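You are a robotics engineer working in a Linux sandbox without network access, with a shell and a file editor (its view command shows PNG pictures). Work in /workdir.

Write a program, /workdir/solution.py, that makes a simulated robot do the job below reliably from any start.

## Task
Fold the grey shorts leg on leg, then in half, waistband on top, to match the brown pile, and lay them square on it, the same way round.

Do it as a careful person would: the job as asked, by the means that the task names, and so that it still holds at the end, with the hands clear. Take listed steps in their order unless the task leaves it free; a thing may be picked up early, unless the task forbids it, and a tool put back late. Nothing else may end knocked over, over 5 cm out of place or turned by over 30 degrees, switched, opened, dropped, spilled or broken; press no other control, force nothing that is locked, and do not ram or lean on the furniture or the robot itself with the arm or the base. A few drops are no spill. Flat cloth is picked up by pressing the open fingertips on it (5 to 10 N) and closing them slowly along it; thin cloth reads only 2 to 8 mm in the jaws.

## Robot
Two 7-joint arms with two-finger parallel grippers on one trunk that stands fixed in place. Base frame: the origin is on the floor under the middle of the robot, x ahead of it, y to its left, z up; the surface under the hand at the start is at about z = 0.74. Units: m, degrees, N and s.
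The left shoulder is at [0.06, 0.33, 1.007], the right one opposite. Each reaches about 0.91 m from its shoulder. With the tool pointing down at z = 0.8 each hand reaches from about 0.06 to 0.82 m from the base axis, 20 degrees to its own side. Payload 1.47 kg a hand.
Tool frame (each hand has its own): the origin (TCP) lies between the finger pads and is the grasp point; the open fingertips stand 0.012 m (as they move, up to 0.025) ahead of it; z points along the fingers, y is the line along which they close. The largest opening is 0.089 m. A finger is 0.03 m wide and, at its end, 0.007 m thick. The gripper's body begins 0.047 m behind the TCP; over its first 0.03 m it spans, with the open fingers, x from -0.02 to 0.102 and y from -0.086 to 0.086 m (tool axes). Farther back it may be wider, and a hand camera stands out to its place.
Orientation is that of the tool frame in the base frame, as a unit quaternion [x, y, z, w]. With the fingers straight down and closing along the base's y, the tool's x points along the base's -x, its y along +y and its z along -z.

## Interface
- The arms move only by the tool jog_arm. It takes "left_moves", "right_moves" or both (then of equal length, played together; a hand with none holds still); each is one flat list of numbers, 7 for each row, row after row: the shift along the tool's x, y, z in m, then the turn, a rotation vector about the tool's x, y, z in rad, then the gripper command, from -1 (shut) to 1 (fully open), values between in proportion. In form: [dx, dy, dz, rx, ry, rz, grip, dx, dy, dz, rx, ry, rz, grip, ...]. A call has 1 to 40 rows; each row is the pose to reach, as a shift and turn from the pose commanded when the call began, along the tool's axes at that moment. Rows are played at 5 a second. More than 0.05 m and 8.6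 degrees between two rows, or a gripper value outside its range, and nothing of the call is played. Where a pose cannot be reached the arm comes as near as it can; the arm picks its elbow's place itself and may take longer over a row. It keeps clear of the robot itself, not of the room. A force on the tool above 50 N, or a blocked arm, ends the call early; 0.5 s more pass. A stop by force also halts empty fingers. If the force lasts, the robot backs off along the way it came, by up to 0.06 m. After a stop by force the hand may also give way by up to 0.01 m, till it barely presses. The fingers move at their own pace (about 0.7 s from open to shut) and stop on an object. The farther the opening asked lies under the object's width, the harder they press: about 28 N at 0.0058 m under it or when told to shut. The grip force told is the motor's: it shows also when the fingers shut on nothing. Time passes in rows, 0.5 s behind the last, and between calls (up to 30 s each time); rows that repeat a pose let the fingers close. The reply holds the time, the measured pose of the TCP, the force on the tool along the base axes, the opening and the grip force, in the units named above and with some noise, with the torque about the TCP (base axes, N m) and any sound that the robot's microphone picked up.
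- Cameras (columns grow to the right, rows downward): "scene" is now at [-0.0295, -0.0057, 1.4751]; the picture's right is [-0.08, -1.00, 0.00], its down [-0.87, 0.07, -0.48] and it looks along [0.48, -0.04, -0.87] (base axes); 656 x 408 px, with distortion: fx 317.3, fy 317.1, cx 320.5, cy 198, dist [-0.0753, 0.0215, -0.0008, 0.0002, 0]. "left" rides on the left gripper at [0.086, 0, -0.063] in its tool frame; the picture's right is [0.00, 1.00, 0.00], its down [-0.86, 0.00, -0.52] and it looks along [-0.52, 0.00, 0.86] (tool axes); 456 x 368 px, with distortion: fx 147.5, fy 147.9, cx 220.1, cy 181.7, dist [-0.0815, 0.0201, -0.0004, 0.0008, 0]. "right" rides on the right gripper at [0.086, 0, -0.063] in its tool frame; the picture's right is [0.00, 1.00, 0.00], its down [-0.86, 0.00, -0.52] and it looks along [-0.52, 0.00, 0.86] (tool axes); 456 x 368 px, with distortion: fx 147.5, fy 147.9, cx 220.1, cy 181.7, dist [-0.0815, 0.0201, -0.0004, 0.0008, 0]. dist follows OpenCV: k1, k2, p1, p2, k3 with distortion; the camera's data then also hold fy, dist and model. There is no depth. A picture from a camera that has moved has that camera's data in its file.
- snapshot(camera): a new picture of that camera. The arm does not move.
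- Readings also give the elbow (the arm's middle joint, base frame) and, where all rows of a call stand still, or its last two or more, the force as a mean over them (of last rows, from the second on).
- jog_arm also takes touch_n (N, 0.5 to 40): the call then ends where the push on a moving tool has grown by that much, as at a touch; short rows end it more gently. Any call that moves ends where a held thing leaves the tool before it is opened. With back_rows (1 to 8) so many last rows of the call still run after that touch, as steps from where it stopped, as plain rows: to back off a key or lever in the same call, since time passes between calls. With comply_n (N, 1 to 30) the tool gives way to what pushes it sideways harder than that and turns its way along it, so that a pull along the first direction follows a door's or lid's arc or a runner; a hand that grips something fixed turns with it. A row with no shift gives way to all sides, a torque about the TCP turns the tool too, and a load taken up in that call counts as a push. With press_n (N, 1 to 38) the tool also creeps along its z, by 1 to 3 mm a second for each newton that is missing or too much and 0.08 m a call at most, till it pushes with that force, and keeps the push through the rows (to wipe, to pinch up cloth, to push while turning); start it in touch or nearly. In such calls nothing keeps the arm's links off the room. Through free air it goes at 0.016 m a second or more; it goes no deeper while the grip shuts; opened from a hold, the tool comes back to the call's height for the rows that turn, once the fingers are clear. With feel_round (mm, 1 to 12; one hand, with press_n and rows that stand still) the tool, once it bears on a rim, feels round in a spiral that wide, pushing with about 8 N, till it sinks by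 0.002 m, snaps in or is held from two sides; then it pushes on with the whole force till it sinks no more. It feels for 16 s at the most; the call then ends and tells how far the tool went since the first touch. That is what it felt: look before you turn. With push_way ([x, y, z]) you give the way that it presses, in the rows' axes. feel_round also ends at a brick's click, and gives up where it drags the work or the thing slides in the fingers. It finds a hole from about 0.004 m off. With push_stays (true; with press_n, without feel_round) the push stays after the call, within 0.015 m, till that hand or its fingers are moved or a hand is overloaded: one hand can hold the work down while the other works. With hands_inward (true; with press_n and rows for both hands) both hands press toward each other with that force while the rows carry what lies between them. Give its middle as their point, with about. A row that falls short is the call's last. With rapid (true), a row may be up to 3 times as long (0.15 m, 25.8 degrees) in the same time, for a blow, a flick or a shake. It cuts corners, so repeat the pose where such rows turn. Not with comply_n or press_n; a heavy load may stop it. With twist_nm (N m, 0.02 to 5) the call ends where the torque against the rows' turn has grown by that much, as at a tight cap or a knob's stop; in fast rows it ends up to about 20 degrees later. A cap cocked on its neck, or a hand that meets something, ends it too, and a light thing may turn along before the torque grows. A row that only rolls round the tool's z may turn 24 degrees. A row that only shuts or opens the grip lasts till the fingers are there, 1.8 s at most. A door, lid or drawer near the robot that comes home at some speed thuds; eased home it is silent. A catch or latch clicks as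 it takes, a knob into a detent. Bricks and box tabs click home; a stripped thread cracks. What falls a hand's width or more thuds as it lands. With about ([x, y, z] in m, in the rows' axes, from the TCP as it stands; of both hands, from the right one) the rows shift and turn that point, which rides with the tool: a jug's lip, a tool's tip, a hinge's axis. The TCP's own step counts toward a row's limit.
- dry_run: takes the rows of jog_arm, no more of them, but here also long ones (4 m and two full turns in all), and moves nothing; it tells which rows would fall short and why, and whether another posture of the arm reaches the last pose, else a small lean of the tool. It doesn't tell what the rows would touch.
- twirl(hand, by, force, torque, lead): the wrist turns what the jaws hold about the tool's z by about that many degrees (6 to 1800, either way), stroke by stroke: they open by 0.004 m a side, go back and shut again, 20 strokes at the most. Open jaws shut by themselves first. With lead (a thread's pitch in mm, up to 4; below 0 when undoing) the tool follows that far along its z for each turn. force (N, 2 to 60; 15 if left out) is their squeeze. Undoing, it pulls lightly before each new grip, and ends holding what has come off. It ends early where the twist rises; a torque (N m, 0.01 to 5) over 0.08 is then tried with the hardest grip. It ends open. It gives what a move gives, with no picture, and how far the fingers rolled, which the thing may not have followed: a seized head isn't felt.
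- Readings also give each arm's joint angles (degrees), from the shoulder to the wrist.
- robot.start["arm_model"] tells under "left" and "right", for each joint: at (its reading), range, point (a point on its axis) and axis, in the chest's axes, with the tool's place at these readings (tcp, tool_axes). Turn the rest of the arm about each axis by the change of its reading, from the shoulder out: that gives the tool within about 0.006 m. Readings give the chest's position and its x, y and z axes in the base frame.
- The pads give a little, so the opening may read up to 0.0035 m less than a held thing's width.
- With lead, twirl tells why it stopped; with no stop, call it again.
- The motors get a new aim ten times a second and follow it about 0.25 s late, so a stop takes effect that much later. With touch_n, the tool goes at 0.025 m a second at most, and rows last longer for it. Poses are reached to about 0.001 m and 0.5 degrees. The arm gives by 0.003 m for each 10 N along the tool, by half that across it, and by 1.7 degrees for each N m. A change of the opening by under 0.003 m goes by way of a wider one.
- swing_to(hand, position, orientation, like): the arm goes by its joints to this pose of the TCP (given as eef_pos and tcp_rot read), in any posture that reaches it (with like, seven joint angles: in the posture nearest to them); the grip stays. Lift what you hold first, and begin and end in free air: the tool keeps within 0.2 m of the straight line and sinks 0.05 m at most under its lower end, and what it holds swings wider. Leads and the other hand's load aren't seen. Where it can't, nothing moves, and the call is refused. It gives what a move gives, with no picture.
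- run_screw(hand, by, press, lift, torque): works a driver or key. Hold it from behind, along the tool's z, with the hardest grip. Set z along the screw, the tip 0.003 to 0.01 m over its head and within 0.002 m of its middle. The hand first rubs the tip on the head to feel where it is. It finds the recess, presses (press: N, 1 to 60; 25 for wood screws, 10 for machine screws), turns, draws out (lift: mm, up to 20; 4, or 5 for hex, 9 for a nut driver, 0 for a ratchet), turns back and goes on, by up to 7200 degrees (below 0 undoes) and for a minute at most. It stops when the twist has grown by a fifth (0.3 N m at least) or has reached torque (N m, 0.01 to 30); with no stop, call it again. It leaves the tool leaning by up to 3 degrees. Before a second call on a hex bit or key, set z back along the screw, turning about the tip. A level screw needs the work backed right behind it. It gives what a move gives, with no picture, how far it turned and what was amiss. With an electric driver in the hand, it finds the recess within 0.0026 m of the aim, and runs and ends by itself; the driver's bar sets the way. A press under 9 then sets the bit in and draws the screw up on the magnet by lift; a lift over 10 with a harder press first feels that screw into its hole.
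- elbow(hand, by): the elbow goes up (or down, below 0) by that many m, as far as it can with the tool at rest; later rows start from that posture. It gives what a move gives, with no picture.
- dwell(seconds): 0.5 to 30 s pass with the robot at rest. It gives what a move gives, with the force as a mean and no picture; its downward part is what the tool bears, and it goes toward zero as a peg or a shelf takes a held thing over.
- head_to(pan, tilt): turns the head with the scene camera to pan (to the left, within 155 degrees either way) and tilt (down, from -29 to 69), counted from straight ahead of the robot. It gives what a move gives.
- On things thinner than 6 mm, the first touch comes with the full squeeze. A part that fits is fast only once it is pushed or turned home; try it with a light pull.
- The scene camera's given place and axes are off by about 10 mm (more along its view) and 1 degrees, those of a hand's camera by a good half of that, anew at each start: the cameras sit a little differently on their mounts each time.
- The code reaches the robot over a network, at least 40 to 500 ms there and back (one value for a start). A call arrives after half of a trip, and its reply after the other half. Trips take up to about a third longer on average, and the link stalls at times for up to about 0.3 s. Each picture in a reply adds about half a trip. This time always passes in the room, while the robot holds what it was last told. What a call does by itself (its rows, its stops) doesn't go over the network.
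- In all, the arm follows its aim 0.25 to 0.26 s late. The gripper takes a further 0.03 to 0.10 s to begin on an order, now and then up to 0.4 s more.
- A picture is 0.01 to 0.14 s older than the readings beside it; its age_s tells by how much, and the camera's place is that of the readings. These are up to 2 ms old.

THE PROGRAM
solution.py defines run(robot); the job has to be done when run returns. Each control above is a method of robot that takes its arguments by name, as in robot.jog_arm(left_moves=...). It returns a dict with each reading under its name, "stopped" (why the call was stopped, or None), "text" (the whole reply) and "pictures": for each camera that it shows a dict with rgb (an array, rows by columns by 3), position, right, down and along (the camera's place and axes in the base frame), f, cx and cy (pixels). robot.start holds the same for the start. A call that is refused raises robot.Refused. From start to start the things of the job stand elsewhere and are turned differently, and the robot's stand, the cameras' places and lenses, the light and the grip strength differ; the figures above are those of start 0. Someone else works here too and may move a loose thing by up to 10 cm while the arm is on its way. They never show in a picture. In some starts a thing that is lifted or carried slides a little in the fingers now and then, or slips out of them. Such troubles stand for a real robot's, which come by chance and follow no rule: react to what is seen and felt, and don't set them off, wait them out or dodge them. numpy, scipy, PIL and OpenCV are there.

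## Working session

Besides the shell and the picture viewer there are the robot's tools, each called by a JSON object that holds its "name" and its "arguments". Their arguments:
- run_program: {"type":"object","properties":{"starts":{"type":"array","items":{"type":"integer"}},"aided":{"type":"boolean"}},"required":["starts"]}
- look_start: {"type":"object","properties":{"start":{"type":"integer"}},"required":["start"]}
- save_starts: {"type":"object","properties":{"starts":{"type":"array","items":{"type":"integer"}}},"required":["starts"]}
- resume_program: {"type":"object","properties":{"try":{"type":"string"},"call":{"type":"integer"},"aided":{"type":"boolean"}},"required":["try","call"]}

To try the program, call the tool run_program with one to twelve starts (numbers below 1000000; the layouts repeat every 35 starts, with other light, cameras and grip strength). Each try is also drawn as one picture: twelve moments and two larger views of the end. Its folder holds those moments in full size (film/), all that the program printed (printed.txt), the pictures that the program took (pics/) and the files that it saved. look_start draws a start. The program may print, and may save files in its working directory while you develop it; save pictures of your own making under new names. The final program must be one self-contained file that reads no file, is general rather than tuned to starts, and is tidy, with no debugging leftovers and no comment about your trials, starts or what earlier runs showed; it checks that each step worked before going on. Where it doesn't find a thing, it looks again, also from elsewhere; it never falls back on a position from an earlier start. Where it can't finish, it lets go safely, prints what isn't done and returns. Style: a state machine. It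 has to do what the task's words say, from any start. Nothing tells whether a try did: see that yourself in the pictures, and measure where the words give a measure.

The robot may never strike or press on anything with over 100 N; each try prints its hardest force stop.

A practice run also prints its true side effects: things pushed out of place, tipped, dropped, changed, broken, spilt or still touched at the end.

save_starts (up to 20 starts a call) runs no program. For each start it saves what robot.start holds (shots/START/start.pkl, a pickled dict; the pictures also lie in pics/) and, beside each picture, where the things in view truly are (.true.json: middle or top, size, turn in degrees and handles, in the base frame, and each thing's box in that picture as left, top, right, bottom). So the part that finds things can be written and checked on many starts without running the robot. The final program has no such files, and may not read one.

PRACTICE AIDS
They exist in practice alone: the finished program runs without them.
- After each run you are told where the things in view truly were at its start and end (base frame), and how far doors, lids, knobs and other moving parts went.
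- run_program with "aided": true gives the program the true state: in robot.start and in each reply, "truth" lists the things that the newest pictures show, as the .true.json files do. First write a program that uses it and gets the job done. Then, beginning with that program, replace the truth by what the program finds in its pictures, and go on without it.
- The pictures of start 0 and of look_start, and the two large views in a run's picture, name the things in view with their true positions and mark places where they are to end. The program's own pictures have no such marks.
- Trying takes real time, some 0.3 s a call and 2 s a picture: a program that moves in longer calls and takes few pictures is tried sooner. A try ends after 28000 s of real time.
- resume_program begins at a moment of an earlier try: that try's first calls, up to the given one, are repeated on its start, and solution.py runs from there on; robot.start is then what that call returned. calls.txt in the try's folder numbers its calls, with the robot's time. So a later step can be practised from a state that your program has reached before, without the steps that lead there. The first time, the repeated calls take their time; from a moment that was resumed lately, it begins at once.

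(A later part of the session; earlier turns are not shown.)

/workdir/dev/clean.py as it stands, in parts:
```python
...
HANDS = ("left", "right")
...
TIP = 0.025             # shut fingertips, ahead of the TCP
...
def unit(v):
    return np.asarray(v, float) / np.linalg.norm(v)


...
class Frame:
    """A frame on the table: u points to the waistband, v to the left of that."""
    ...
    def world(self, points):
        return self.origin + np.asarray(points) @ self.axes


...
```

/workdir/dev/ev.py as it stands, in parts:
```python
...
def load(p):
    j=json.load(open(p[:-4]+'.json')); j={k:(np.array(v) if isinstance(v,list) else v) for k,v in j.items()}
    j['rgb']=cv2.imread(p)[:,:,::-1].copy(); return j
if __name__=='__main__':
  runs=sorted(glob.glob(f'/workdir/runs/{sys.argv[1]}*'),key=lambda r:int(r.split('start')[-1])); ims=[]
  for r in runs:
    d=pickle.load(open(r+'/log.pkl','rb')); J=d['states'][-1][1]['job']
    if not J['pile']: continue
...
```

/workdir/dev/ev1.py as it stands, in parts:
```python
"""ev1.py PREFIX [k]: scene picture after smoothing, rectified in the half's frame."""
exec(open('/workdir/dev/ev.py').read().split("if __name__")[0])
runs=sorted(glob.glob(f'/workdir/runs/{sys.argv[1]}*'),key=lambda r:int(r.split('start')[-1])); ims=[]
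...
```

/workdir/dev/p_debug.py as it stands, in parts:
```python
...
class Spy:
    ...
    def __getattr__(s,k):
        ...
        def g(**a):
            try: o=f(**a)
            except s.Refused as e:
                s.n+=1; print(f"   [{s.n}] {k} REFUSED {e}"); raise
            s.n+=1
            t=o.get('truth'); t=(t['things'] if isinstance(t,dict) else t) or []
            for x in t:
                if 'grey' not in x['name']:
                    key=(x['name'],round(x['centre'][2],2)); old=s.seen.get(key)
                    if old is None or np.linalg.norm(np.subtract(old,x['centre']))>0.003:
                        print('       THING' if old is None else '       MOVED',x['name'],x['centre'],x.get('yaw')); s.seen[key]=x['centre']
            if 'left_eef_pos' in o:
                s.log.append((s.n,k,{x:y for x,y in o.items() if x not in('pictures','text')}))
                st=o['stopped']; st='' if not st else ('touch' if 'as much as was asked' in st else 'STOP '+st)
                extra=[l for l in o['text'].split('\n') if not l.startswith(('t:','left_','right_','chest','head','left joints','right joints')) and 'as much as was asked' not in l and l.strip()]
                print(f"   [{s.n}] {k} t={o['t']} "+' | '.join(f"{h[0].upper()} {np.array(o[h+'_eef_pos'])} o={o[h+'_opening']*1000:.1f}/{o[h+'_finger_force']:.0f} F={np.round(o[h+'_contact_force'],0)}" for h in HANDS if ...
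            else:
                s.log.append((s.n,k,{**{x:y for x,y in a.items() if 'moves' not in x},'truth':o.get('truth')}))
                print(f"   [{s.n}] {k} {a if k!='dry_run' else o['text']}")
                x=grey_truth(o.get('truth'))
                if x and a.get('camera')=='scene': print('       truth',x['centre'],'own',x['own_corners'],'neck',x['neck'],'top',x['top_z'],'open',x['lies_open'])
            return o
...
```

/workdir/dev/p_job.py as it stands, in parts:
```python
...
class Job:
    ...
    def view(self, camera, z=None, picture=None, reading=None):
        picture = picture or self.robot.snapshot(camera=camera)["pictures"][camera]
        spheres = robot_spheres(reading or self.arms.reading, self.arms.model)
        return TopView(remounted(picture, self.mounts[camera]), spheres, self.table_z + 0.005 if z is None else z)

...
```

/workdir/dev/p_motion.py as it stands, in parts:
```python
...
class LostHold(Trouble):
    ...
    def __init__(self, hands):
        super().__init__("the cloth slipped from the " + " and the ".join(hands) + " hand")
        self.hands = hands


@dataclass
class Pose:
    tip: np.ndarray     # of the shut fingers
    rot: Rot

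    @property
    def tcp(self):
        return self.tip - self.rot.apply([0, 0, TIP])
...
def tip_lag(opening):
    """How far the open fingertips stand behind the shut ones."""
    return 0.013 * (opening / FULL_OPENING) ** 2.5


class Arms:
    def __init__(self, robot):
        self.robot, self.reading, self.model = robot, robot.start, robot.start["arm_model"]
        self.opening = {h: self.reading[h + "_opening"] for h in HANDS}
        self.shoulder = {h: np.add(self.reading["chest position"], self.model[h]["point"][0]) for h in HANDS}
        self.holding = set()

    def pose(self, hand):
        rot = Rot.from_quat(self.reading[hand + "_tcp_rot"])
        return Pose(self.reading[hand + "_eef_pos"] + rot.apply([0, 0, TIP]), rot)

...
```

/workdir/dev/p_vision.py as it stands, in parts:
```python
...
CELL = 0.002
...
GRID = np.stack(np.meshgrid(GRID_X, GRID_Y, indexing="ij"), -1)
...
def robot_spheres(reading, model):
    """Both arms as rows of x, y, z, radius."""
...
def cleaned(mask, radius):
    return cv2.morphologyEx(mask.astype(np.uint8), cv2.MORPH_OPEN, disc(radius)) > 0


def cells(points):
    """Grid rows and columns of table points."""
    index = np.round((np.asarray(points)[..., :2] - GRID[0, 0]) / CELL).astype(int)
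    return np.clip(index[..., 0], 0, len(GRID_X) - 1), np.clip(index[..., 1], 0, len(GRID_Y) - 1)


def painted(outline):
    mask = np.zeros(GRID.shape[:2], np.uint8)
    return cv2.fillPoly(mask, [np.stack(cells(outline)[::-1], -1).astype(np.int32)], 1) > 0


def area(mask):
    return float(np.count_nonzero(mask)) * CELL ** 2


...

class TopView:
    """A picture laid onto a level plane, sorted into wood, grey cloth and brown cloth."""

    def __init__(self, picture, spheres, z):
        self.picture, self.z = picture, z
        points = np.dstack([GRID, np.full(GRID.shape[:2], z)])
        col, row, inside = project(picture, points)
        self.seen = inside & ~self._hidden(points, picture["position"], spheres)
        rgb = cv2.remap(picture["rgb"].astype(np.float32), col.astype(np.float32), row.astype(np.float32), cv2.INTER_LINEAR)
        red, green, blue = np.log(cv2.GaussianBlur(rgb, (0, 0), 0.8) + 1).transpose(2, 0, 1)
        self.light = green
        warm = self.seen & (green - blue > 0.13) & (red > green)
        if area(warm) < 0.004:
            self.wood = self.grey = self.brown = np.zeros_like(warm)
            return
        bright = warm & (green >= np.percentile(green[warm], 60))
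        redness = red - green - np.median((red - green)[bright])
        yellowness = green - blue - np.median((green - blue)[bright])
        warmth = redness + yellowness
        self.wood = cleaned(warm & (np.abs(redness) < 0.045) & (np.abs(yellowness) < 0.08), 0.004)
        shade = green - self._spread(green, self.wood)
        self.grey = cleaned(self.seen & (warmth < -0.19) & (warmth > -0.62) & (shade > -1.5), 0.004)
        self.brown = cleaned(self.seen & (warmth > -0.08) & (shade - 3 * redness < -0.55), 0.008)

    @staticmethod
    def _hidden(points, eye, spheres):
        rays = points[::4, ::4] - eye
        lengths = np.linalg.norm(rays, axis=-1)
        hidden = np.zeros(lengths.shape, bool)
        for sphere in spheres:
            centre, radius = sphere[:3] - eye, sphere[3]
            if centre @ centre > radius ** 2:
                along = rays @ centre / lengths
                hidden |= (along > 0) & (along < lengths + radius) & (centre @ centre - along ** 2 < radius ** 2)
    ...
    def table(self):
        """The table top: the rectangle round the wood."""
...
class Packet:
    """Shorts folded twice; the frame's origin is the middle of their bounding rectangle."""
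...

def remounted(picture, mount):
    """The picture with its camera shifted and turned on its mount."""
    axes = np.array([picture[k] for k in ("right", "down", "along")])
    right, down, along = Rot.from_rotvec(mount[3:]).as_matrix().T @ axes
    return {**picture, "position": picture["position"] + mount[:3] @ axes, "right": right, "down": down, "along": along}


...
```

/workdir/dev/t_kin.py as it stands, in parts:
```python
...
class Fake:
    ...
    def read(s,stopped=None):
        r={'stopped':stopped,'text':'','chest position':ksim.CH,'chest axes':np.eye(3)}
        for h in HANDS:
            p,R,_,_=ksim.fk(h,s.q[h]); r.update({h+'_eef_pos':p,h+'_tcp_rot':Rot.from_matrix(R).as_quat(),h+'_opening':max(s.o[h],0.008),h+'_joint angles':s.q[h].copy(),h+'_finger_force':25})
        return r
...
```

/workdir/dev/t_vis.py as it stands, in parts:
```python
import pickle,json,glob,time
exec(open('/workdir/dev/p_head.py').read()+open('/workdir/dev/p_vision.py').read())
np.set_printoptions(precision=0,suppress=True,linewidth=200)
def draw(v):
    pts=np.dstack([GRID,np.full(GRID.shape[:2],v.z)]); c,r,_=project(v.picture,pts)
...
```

View /workdir/out/s.png

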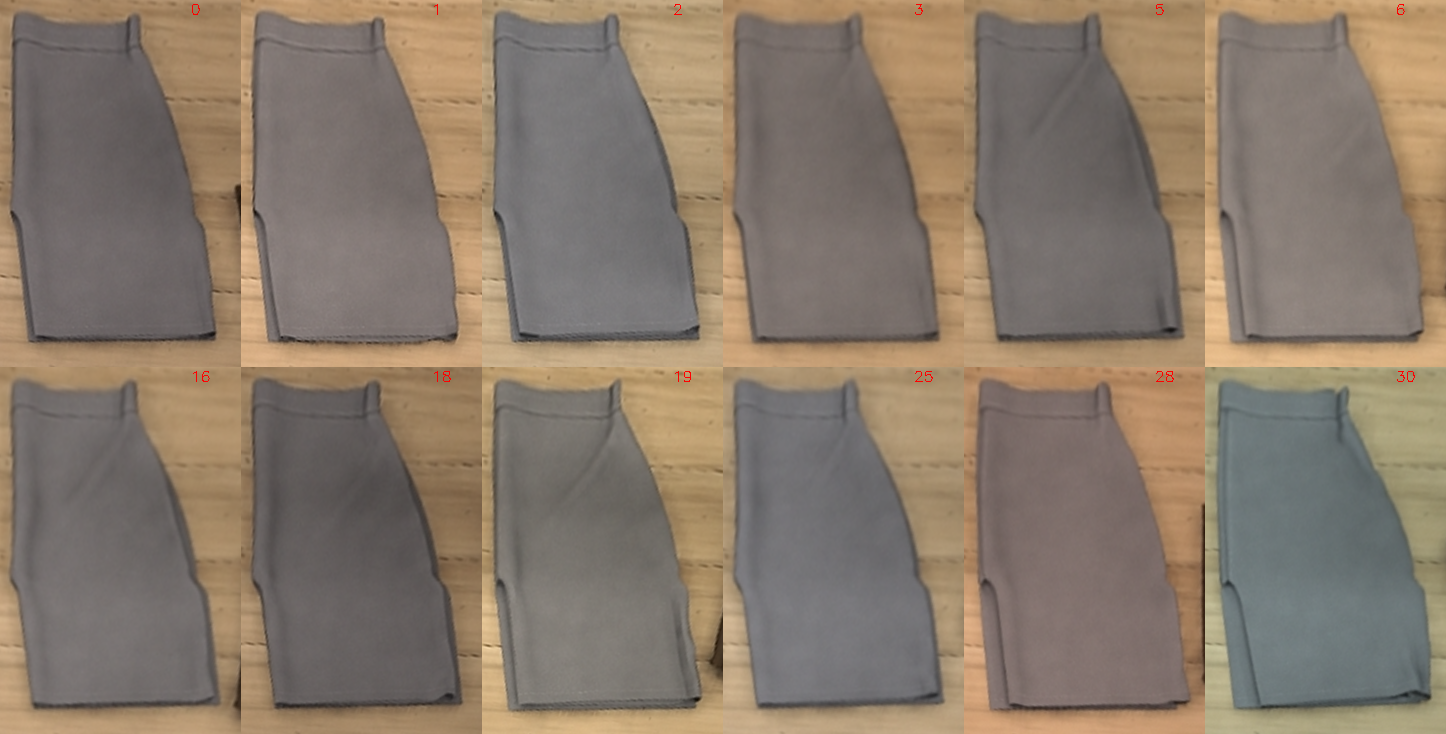

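```bash
cd /workdir; python3 - <<'E'
v=open('dev/p_vision.py').read()
v=v.replace('''    def __init__(self, picture, spheres, z):
        self.picture, self.z = picture, z
''','''    def __init__(self, picture, spheres, z, table=None):
        self.picture, self.z = picture, z
''')
v=v.replace('''        self.brown = cleaned(self.seen & (warmth > -0.08) & (shade - 3 * redness < -0.55), 0.008)
''','''        self.brown = cleaned(self.seen & (warmth > -0.08) & (shade - 3 * redness < -0.55), 0.008)
        if table:
            on_table = table.top[cells(self.cast(points, table.z))]
            self.grey &= on_table
            self.brown &= on_table

    def cast(self, points, z):
        """Where the camera's rays through these points meet a level plane."""
        eye = self.picture["position"]
        return eye + (points - eye) * ((z - eye[2]) / (points[..., 2:] - eye[2]))
''')
v=v.replace('''class TopView:''','''@dataclass
class Table:
    top: np.ndarray     # mask
    z: float


class TopView:''')
v=v.replace('''def remounted(''','''def relocated(views, pile):
    """The pile where the views show it, though partly hidden, and how much more of their area agrees with that place."""
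    evidence = sum(view.brown.astype(np.float32) - (view.wood & ~view.brown) for view in views)
    local, half = pile.frame.local(pile.outline), int(0.24 / CELL)
    nearby = np.linalg.norm(GRID - pile.frame.origin, axis=-1) < 0.15
    fits = []
    for turn in np.arange(-30, 30.1, 1.5):
        corners = Frame(np.zeros(2), pile.frame.yaw + turn).world(local) / CELL + half
        shape = cv2.fillPoly(np.zeros((2 * half + 1,) * 2, np.float32), [np.round(corners[:, ::-1]).astype(np.int32)], 1)
        score = np.where(nearby, cv2.filter2D(evidence, -1, shape, borderType=cv2.BORDER_CONSTANT), -np.inf)
        fits.append((score.max(), turn, GRID[np.unravel_index(score.argmax(), score.shape)]))
    score, turn, place = max(fits, key=lambda fit: fit[0])
    frame = Frame(place, pile.frame.yaw + turn)
    gain = (score - evidence[painted(pile.outline)].sum()) * CELL ** 2
    return Packet(frame, frame.world(local), pile.length, pile.width), float(gain)


def remounted(''')
open('dev/p_vision.py','w').write(v)
E
cat > dev/t_rel.py <<'E'
exec(open('/workdir/dev/ev.py').read().split("if __name__")[0]); exec(open('/workdir/dev/p_motion.py').read())
exec(open('/workdir/dev/t_vis.py').read().split("if __name__")[0].split('linewidth=200)\n')[1])
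import time
np.set_printoptions(precision=1,suppress=True)
ims=[]
for r in sorted(glob.glob('/workdir/runs/012*'))+sorted(glob.glob('/workdir/runs/010*')):
    d=pickle.load(open(r+'/log.pkl','rb')); J=d['states'][-1][1]['job']; pk=J['pile'][2]
    pile=Packet(Frame(**pk['frame'][2]),pk['outline'],pk['length'],pk['width']); table=Table(J['table'],0.74)
    snaps=[x for x in d['log'] if x[1]=='snapshot']; files=sorted(f for f in glob.glob(r+'/pics/*.png') if not f.split('/')[-1].startswith('000'))
    def view(n,z):
        i=[x[0] for x in snaps].index(n); rd=[x[2] for x in d['log'] if x[0]<n and 'left_eef_pos' in x[2]][-1]; cam=snaps[i][2]['camera']
        return TopView(remounted(load(files[i]),J['mounts'][cam]),robot_spheres(rd,d['model']),z,table),rd
    L={x[0]:x[2] for x in d['log']}; out=r.split('/')[-1]
    new='012' in r
    if new:
        for n in (13,20):
            h='right' if n==13 else 'left'; o=L[n]; R=Rot.from_quat(o[h+'_tcp_rot'])
            out+=' z%.1f'%(1000*(o[h+'_eef_pos'][2]+R.apply([0,0,TIP-tip_lag(o[h+'_opening'])])[2]-0.015*abs(R.apply([1,0,0])[2])))
        for n in (57,56,59):
            v,_=view(n,0.768); t=time.time(); p,g=relocated([v],pile); out+=f' | {pile.frame.local(p.frame.origin)*1000} {p.frame.yaw-pile.frame.yaw:.1f} g{g*1e4:.0f}'
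    for n in ((53,56) if new else (48,50)):
        v,rd=view(n,0.745); tips=[np.array(rd[h+'_eef_pos']) for h in HANDS]; a=unit(tips[0]-tips[1]); b=np.array([a[1],-a[0],0])
        box=np.array([t+a*s*0.07+b*w+[0,0,z] for t,s in zip(tips,(1,-1)) for w in(-0.06,0.12) for z in(0.03,-0.29)])
        sil=painted(cv2.convexHull(v.cast(box,v.z)[:,:2].astype(np.float32))[:,0]); out+=' stray%.0f'%(1e4*area(cleaned(v.grey&~sil,0.008)))
    print(out)
print(time.time()-t)
E
python3 dev/t_rel.py
```

```text
012_start0 z743.7 z744.5 | [-1.2 -4.2] 0.0 g6 | [ 2.  17.7] 0.0 g37 | [ -7.5 -13. ] 3.0 g20 stray8 stray101
012_start1 z743.3 z744.3 | [ 0.9 -4.1] 0.0 g7 | [ 1.7 23.1] 1.5 g41 | [-11.2 -14.7] 3.0 g24 stray0 stray89
012_start16 z743.5 z744.5 | [ 0.8 -5.8] 0.0 g12 | [-1.1 16.1] 0.0 g34 | [-7.  -8.5] 1.5 g9 stray80 stray164
012_start18 z743.8 z744.2 | [-0.5 -5.4] 0.0 g8 | [-2.1 19.8] 0.0 g38 | [-10.2 -11.1] 4.5 g18 stray97 stray299
012_start19 z743.9 z744.8 | [-1.1 -5.2] 0.0 g12 | [30.3 79.7] 30.0 g51 | [ -7.9 -12.6] 0.0 g20 stray0 stray217
012_start2 z743.4 z744.5 | [-2.3 -3.4] 0.0 g6 | [-12.2  14.6] 0.0 g64 | [ -8.3 -11.4] 3.0 g20 stray99 stray294
012_start25 z743.7 z744.4 | [-1.7 -4.1] 0.0 g9 | [-9.3 12.4] 0.0 g53 | [ -7.4 -12.3] 1.5 g25 stray0 stray222
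012_start28 z744.0 z744.4 | [-0.6 -3.8] 0.0 g6 | [-5.3 12.6] 0.0 g35 | [-7.  -7.3] 1.5 g5 stray41 stray162
012_start3 z743.4 z744.4 | [-0.2 -5.9] 0.0 g9 | [29.7 53.1] 30.0 g59 | [ -6.5 -13.7] 1.5 g22 stray68 stray371
012_start30 z743.6 z744.2 | [ 0.7 -4.2] 0.0 g6 | [ 0.4 23. ] 0.0 g56 | [-10.6  -7.1] 4.5 g3 stray0 stray79
012_start5 z743.5 z744.4 | [-0.3 -4.6] 0.0 g7 | [-6.3 14.9] 0.0 g39 | [ -5.7 -11.2] 3.0 g20 stray0 stray241
012_start6 z743.1 z744.6 | [-0.7 -3.8] -1.5 g6 | [-7.1 14. ] 0.0 g47 | [-10.8  -2.1] 4.5 g6 stray99 stray217
010_start25 stray0 stray212
010_start28 stray76 stray75
1.5255646705627441
```

```bash
cd /workdir; ls; ls dev runs; cat dev/build.sh; cat dev/p_head.py; cat dev/p_vision.py
```

```text
dev
out
pics
runs
shots
solution.py
start0
dev:
_extra.py
build.sh
clean.py
col.py
e1.py
e2.py
e3.py
e4.py
e5.py
ev.py
ev1.py
fin.py
geo.py
kin.py
ksim.py
lay.py
lib0.py
mont.py
ov.py
p_debug.py
p_head.py
p_job.py
p_motion.py
p_vision.py
piles.py
pr.sh
res.py
sheet.py
t_k2.py
t_kin.py
t_rel.py
t_vis.py
x1.py

runs:
002_start1
004_start4
005_start4
006_start4
007_start4
008_start4
009_start4
010_start25
010_start28
011_start28
012_start0
012_start1
012_start16
012_start18
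012_start19
012_start2
012_start25
012_start28
012_start3
012_start30
012_start5
012_start6
#!/bin/bash
cd /workdir; cat dev/p_head.py dev/p_vision.py dev/p_motion.py dev/p_job.py > dev/clean.py
if [ "$1" == clean ]; then cp dev/clean.py solution.py; else cat dev/clean.py dev/p_debug.py $1 > solution.py; fi
python3 -c "import runpy; runpy.run_path('solution.py')" && echo built; date
"""Fold the grey shorts leg on leg, then in half, and lay them on the brown pile."""
import re
from dataclasses import dataclass

import cv2
import numpy as np
from scipy.ndimage import distance_transform_edt, gaussian_filter, map_coordinates
from scipy.optimize import least_squares
from scipy.spatial.transform import Rotation as Rot

HANDS = ("left", "right")
FULL_OPENING = 0.089
TIP = 0.025             # shut fingertips, ahead of the TCP
WRIST_BACK = 0.247      # wrist, behind the TCP along the tool
WRIST_ASIDE = 0.076     # wrist, off the tool's axis
WRIST_REACH = 0.641     # wrist, from the shoulder with the arm all but straight
DOWN = Rot.from_quat([0, 1, 0, 0])


def unit(v):
    return np.asarray(v, float) / np.linalg.norm(v)


def heading(v):
    return float(np.degrees(np.arctan2(v[1], v[0])))


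def wrap(degrees):
    return (degrees + 180) % 360 - 180


@dataclass
class Frame:
    """A frame on the table: u points to the waistband, v to the left of that."""
    origin: np.ndarray
    yaw: float

    @property
    def axes(self):
        c, s = np.cos(np.radians(self.yaw)), np.sin(np.radians(self.yaw))
        return np.array([[c, s], [-s, c]])

    def at(self, u, v, z):
        return np.append(self.origin + np.array([u, v]) @ self.axes, z)

    def way(self, u, v, z):
        return np.append(np.array([u, v]) @ self.axes, z)

    def local(self, points):
        return (np.asarray(points)[..., :2] - self.origin) @ self.axes.T

    def world(self, points):
        return self.origin + np.asarray(points) @ self.axes


# ---------------------------------------------------------------- seeing

CELL = 0.002
GRID_X = np.arange(0.10, 1.10, CELL)
GRID_Y = np.arange(-1.00, 0.76, CELL)
GRID = np.stack(np.meshgrid(GRID_X, GRID_Y, indexing="ij"), -1)


def project(picture, points):
    """Pixels of base-frame points, and whether they lie in the picture."""
    rays = (points - picture["position"]) @ np.array([picture[k] for k in ("right", "down", "along")]).T
    depth = np.maximum(rays[..., 2], 1e-3)
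    x, y = np.clip(rays[..., 0] / depth, -4, 4), np.clip(rays[..., 1] / depth, -4, 4)
    k1, k2, p1, p2, k3 = picture["dist"]
    r2 = x * x + y * y
    scale = 1 + r2 * (k1 + r2 * (k2 + r2 * k3))
    col = picture["cx"] + picture["f"] * (x * scale + 2 * p1 * x * y + p2 * (r2 + 2 * x * x))
    row = picture["cy"] + picture["fy"] * (y * scale + 2 * p2 * x * y + p1 * (r2 + 2 * y * y))
    height, width = picture["rgb"].shape[:2]
    return col, row, (rays[..., 2] > 0.01) & (col > 1) & (col < width - 2) & (row > 1) & (row < height - 2)


def robot_spheres(reading, model):
    """Both arms as rows of x, y, z, radius."""
    spheres = []
    chest, chest_axes = np.array(reading["chest position"]), np.array(reading["chest axes"])
    for hand in HANDS:
        turn, shift, joints = Rot.identity(), np.zeros(3), []
        arm = model[hand]
        for point, axis, zero, angle in zip(arm["point"], arm["axis"], arm["at"], reading[hand + "_joint angles"]):
            joints.append(chest + (turn.apply(point) + shift) @ chest_axes)
            step = Rot.from_rotvec(unit(axis) * np.radians(angle - zero))
            shift, turn = shift + turn.apply(point - step.apply(point)), turn * step
        chain = [joints[0] - [0, 0, 0.27], joints[0], joints[2], joints[3], joints[4], joints[6]]
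        for a, b, radius in zip(chain, chain[1:], (0.09, 0.10, 0.09, 0.09, 0.075)):
            spheres += [[*p, radius] for p in np.linspace(a, b, 6)]
        half = reading[hand + "_opening"] / 2
        parts = [(0, 0, -0.17, 0.055), (0.086, 0, -0.07, 0.03), (0.05, 0, -0.11, 0.025)]
        for side in (-1, 1):
            parts += [(0, side * 0.025, z, 0.052) for z in (-0.08, -0.11, -0.14)]
            parts += [(0, side * (half + 0.004), z, 0.019) for z in (0.013, -0.002)]
            parts += [(0, side * (half + out), z, 0.023) for out, z in ((0.01, -0.02), (0.02, -0.04), (0.03, -0.06))]
        parts = np.array(parts)
        places = Rot.from_quat(reading[hand + "_tcp_rot"]).apply(parts[:, :3]) + reading[hand + "_eef_pos"]
        spheres += np.c_[places, parts[:, 3]].tolist()
    return np.array(spheres)


def disc(radius):
    size = 2 * int(round(radius / CELL)) + 1
    return cv2.getStructuringElement(cv2.MORPH_ELLIPSE, (size, size))


def grown(mask, radius):
    return cv2.dilate(mask.astype(np.uint8), disc(radius)) > 0


def cleaned(mask, radius):
    return cv2.morphologyEx(mask.astype(np.uint8), cv2.MORPH_OPEN, disc(radius)) > 0


def cells(points):
    """Grid rows and columns of table points."""
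    index = np.round((np.asarray(points)[..., :2] - GRID[0, 0]) / CELL).astype(int)
    return np.clip(index[..., 0], 0, len(GRID_X) - 1), np.clip(index[..., 1], 0, len(GRID_Y) - 1)


def painted(outline):
    mask = np.zeros(GRID.shape[:2], np.uint8)
    return cv2.fillPoly(mask, [np.stack(cells(outline)[::-1], -1).astype(np.int32)], 1) > 0


def area(mask):
    return float(np.count_nonzero(mask)) * CELL ** 2


def outline_of(mask):
    """Outline of the mask's largest part as table points; None if it is empty."""
    contours, _ = cv2.findContours(mask.astype(np.uint8), cv2.RETR_EXTERNAL, cv2.CHAIN_APPROX_NONE)
    if not contours:
        return None
    contour = max(contours, key=cv2.contourArea)[:, 0]
    return GRID[contour[:, 1], contour[:, 0]]


@dataclass
class Table:
    top: np.ndarray     # mask
    z: float


class TopView:
    """A picture laid onto a level plane, sorted into wood, grey cloth and brown cloth."""

    def __init__(self, picture, spheres, z, table=None):
        self.picture, self.z = picture, z
        points = np.dstack([GRID, np.full(GRID.shape[:2], z)])
        col, row, inside = project(picture, points)
        self.seen = inside & ~self._hidden(points, picture["position"], spheres)
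        rgb = cv2.remap(picture["rgb"].astype(np.float32), col.astype(np.float32), row.astype(np.float32), cv2.INTER_LINEAR)
        red, green, blue = np.log(cv2.GaussianBlur(rgb, (0, 0), 0.8) + 1).transpose(2, 0, 1)
        self.light = green
        warm = self.seen & (green - blue > 0.13) & (red > green)
        if area(warm) < 0.004:
            self.wood = self.grey = self.brown = np.zeros_like(warm)
            return
        bright = warm & (green >= np.percentile(green[warm], 60))
        redness = red - green - np.median((red - green)[bright])
        yellowness = green - blue - np.median((green - blue)[bright])
        warmth = redness + yellowness
        self.wood = cleaned(warm & (np.abs(redness) < 0.045) & (np.abs(yellowness) < 0.08), 0.004)
        shade = green - self._spread(green, self.wood)
        self.grey = cleaned(self.seen & (warmth < -0.19) & (warmth > -0.62) & (shade > -1.5), 0.004)
        self.brown = cleaned(self.seen & (warmth > -0.08) & (shade - 3 * redness < -0.55), 0.008)
        if table:
            on_table = table.top[cells(self.cast(points, table.z))]
            self.grey &= on_table
            self.brown &= on_table

    def cast(self, points, z):
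        """Where the camera's rays through these points meet a level plane."""
        eye = self.picture["position"]
        return eye + (points - eye) * ((z - eye[2]) / (points[..., 2:] - eye[2]))

    @staticmethod
    def _hidden(points, eye, spheres):
        rays = points[::4, ::4] - eye
        lengths = np.linalg.norm(rays, axis=-1)
        hidden = np.zeros(lengths.shape, bool)
        for sphere in spheres:
            centre, radius = sphere[:3] - eye, sphere[3]
            if centre @ centre > radius ** 2:
                along = rays @ centre / lengths
                hidden |= (along > 0) & (along < lengths + radius) & (centre @ centre - along ** 2 < radius ** 2)
        return cv2.resize(hidden.astype(np.uint8), points.shape[1::-1], interpolation=cv2.INTER_NEAREST) > 0

    @staticmethod
    def _spread(values, where):
        """The values in a region, smoothed and carried on over its gaps."""
        size = values.shape[::-1]
        small = (size[0] // 8, size[1] // 8)
        total = cv2.GaussianBlur(cv2.resize(values * where, small, interpolation=cv2.INTER_AREA), (0, 0), 5)
        weight = cv2.GaussianBlur(cv2.resize(where.astype(np.float32), small, interpolation=cv2.INTER_AREA), (0, 0), 5)
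        mean = np.median(values[where]) if where.any() else values.mean()
        return cv2.resize((total + 1e-3 * mean) / (weight + 1e-3), size)

    def table(self):
        """The table top: the rectangle round the wood."""
        count, labels, stats, _ = cv2.connectedComponentsWithStats(self.wood.astype(np.uint8))
        large = [k for k in range(1, count) if stats[k, cv2.CC_STAT_AREA] * CELL ** 2 > 0.01]
        if not large:
            return np.zeros_like(self.seen)
        box = cv2.boxPoints(cv2.minAreaRect(GRID[np.isin(labels, large)].astype(np.float32)))
        return ~grown(~painted(box), 0.008)

    def changed(self, mask, outline, margin=0.006):
        """Whether the mask departs from the outline by more than a thin rim, where it can be seen."""
        expected = painted(outline)
        return area(cleaned((mask ^ expected) & self.seen & grown(expected, 0.05), margin)) > 0.0012

    def whole(self, outline):
        """Whether the outline is in full view, and so is the thing's real edge."""
        return outline is not None and grown(~self.seen, 0.006)[cells(outline)].mean() < 0.01


def extreme(points, u, v):
    """The point that lies farthest in the direction (u, v)."""
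    score = points @ unit([u, v])
    return points[score > score.max() - 0.0012].mean(0)


def deepest_notch(outline):
    """The outline's deepest dent: its bottom, its depth, and the two ends of its mouth."""
    hull = np.sort(cv2.convexHull(outline.astype(np.float32), returnPoints=False)[:, 0])
    best = (outline[0], 0.0, outline[0], outline[0])
    for a, b in zip(hull, np.roll(hull, -1)):
        span = np.roll(outline, -a, 0)[:(b - a) % len(outline)]
        chord = outline[b] - outline[a]
        if len(span) > 2 and chord.any():
            depth = np.abs((span - outline[a]) @ unit([-chord[1], chord[0]]))
            if depth.max() > best[1]:
                best = (span[depth > depth.max() - 0.002].mean(0), float(depth.max()), outline[a], outline[b])
    return best


@dataclass
class OpenShorts:
    frame: Frame            # origin at the middle of the hem line
    outline: np.ndarray     # this and the corners are in the base frame
    hem: dict
    waist: dict
    crotch: np.ndarray

    @property
    def landmarks(self):
        return np.array([self.hem["left"], self.hem["right"], self.waist["left"], self.waist["right"], self.crotch])


def find_open_shorts(outline):
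    """The corners of shorts that lie open with this outline; None if it is no such shape."""
    if outline is None or cv2.contourArea(outline.astype(np.float32)) < 0.1:
        return None
    crotch, depth, a, b = deepest_notch(outline)
    frame = Frame((a + b) / 2, heading(b - a) + 90)
    if frame.local(crotch)[0] < 0:
        frame.yaw += 180
    local = frame.local(outline)
    hem = {h: frame.world(extreme(local, -1, side)) for h, side in zip(HANDS, (1, -1))}
    waist = {h: frame.world(extreme(local, 1, 0.7 * side)) for h, side in zip(HANDS, (1, -1))}
    across = hem["left"] - hem["right"] + 0.5 * (waist["left"] - waist["right"])
    frame = Frame((hem["left"] + hem["right"]) / 2, wrap(heading(across) - 90))
    skew = frame.local(waist["left"]) - frame.local(waist["right"]) * [1, -1]
    if depth < 0.08 or np.linalg.norm(skew) > 0.05 or abs(frame.local(crotch)[1]) > 0.04:
        return None
    return OpenShorts(frame, outline, hem, waist, crotch)


@dataclass
class Packet:
    """Shorts folded twice; the frame's origin is the middle of their bounding rectangle."""
    frame: Frame
    outline: np.ndarray
    length: float
    width: float


def fit_edge(local, axis, sign, span):
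    """Line through one side of an outline, as slope and offset along the given axis."""
    other = local[:, 1 - axis]
    part = local[(other > span[0]) & (other < span[1]) & (sign * local[:, axis] > 0)]
    return np.polyfit(part[:, 1 - axis], part[:, axis], 1) if len(part) > 10 else None


def find_packet(outline):
    """Pose of folded shorts. The notch beside the waistband tells which way round they lie."""
    if outline is None or not 0.035 < cv2.contourArea(outline.astype(np.float32)) < 0.13:
        return None
    centre, _, angle = cv2.minAreaRect(outline.astype(np.float32))
    options = [Frame(np.array(centre), wrap(angle + 90 * k)) for k in range(4)]
    frame = min(options, key=lambda f: (f.local(outline) @ [1, -1]).max())
    for _ in range(3):
        local = frame.local(outline)
        (near, right), (far, left) = local.min(0), local.max(0)
        fold = fit_edge(local, 0, -1, (0.6 * right, 0.8 * left))
        seam = fit_edge(local, 1, 1, (0.8 * near, 0.8 * far))
        if fold is None or seam is None:
            return None
        turn = np.degrees(np.arctan(seam[0]) - np.arctan(fold[0])) / 2
        frame = Frame(frame.world([(near + far) / 2, (left + right) / 2]), frame.yaw + turn)
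    low, high = np.percentile(frame.local(outline), [2, 98], axis=0)
    return Packet(Frame(frame.world((low + high) / 2), frame.yaw), outline, *(high - low))


def relocated(views, pile):
    """The pile where the views show it, though partly hidden, and how much more of their area agrees with that place."""
    evidence = sum(view.brown.astype(np.float32) - (view.wood & ~view.brown) for view in views)
    local, half = pile.frame.local(pile.outline), int(0.24 / CELL)
    nearby = np.linalg.norm(GRID - pile.frame.origin, axis=-1) < 0.15
    fits = []
    for turn in np.arange(-30, 30.1, 1.5):
        corners = Frame(np.zeros(2), pile.frame.yaw + turn).world(local) / CELL + half
        shape = cv2.fillPoly(np.zeros((2 * half + 1,) * 2, np.float32), [np.round(corners[:, ::-1]).astype(np.int32)], 1)
        score = np.where(nearby, cv2.filter2D(evidence, -1, shape, borderType=cv2.BORDER_CONSTANT), -np.inf)
        fits.append((score.max(), turn, GRID[np.unravel_index(score.argmax(), score.shape)]))
    score, turn, place = max(fits, key=lambda fit: fit[0])
    frame = Frame(place, pile.frame.yaw + turn)
    gain = (score - evidence[painted(pile.outline)].sum()) * CELL ** 2
    return Packet(frame, frame.world(local), pile.length, pile.width), float(gain)


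def remounted(picture, mount):
    """The picture with its camera shifted and turned on its mount."""
    axes = np.array([picture[k] for k in ("right", "down", "along")])
    right, down, along = Rot.from_rotvec(mount[3:]).as_matrix().T @ axes
    return {**picture, "position": picture["position"] + mount[:3] @ axes, "right": right, "down": down, "along": along}


def reprojected(points, seen_by, placed_by, z):
    """Where points come to lie on the plane when the camera that saw them is taken to stand otherwise."""
    before, after = (np.array([p[k] for k in ("right", "down", "along")]) for p in (seen_by, placed_by))
    rays = (points - seen_by["position"]) @ before.T @ after
    return placed_by["position"] + rays * ((z - placed_by["position"][2]) / rays[:, 2:])


def calibrate(moments):
    """How the three cameras sit on their mounts, from the shorts' edge seen by all at the same moments."""
    pairs = []
    for views in moments:
        scene = views["scene"]
        outline = outline_of(scene.grey & scene.table())
        if outline is None:
            continue
        shorts = painted(outline)
        field = (distance_transform_edt(~shorts) - distance_transform_edt(shorts)) * CELL
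        for hand in HANDS:
            view = views[hand]
            count, labels = cv2.connectedComponents(view.grey.astype(np.uint8))
            grey = np.isin(labels, [k for k in range(1, count) if area((labels == k) & shorts) > 0.005])
            edge = (grey & grown(~grey, CELL)) & ~grown(~view.seen, 0.01) & ~grown(~scene.seen, 0.035)
            edge &= (np.abs(field) < 0.05) & (np.linalg.norm(GRID - view.picture["position"][:2], axis=-1) < 0.5)
            points = np.c_[GRID[edge], np.full(edge.sum(), view.z)][::4]
            if len(points) > 20:
                pairs.append((hand, view, scene, points, gaussian_filter(field, 1.5)))
    names = ("scene",) + HANDS
    spread = np.concatenate([np.array([0.008, 0.008, 0.012, 0.015, 0.015, 0.015]) * k for k in (1, 0.55, 0.55)])

    def misfit(x):
        mounts, parts = dict(zip(names, (x * spread).reshape(3, 6))), [x / 2]
        for hand, view, scene, points, field in pairs:
            true = reprojected(points, view.picture, remounted(view.picture, mounts[hand]), view.z)
            drawn = reprojected(true, remounted(scene.picture, mounts["scene"]), scene.picture, scene.z)
            parts.append(map_coordinates(field, ((drawn[:, :2] - GRID[0, 0]) / CELL).T, order=1, mode="nearest") / 0.004)
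        return np.concatenate(parts)

    rough = least_squares(misfit, np.zeros(18), loss="soft_l1", max_nfev=30).x
    fine = least_squares(misfit, rough, loss="cauchy", max_nfev=30).x
    return dict(zip(names, (fine * spread).reshape(3, 6)))


@dataclass
class HalfShorts:
    """Shorts folded leg on leg; the frame's origin is where the fold meets the waist."""
    frame: Frame
    outline: np.ndarray
    length: float

    def edges(self, u):
        """v of the left and of the right edge at this u."""
        local = self.frame.local(self.outline)
        near = local[np.abs(local[:, 0] - u) < 0.012, 1]
        middle = (near.max() + near.min()) / 2
        return float(np.median(near[near > middle])), float(np.median(near[near < middle]))


def find_half_shorts(outline, open_shorts):
    """Pose of shorts folded leg on leg; None unless the outline is that of their right half."""
    if outline is None:
        return None
    open_local = open_shorts.frame.local(open_shorts.outline)
    full_length = np.ptp(open_local[:, 0])
    frame = Frame(outline.mean(0), open_shorts.frame.yaw)
    for _ in range(3):
        local = frame.local(outline)
        far = local[:, 0].max()
        seam = fit_edge(local, 1, 1, (far - 0.55 * full_length, far - 0.03))
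        if seam is None:
            return None
        frame = Frame(frame.origin, frame.yaw + np.degrees(np.arctan(seam[0])))
    local, left = frame.local(outline), seam[1]
    middle = local[(local[:, 1] < left - 0.04) & (local[:, 1] > left - 0.14), 0]
    if not (middle > 0).any() or not (middle < 0).any():
        return None
    far, near = np.median(middle[middle > 0]), np.median(middle[middle < 0])
    half = HalfShorts(Frame(frame.world([far, left]), frame.yaw), outline, far - near)
    right_half = open_local[open_local[:, 1] < 0] - [np.median(open_local[(np.abs(open_local[:, 1]) < 0.12) & (open_local[:, 0] > 0.8 * full_length), 0]), 0.004]
    expected = painted(cv2.convexHull(half.frame.world(right_half).astype(np.float32))[:, 0])
    return half if area(cleaned(expected ^ painted(outline), 0.018)) < 0.002 else None
```

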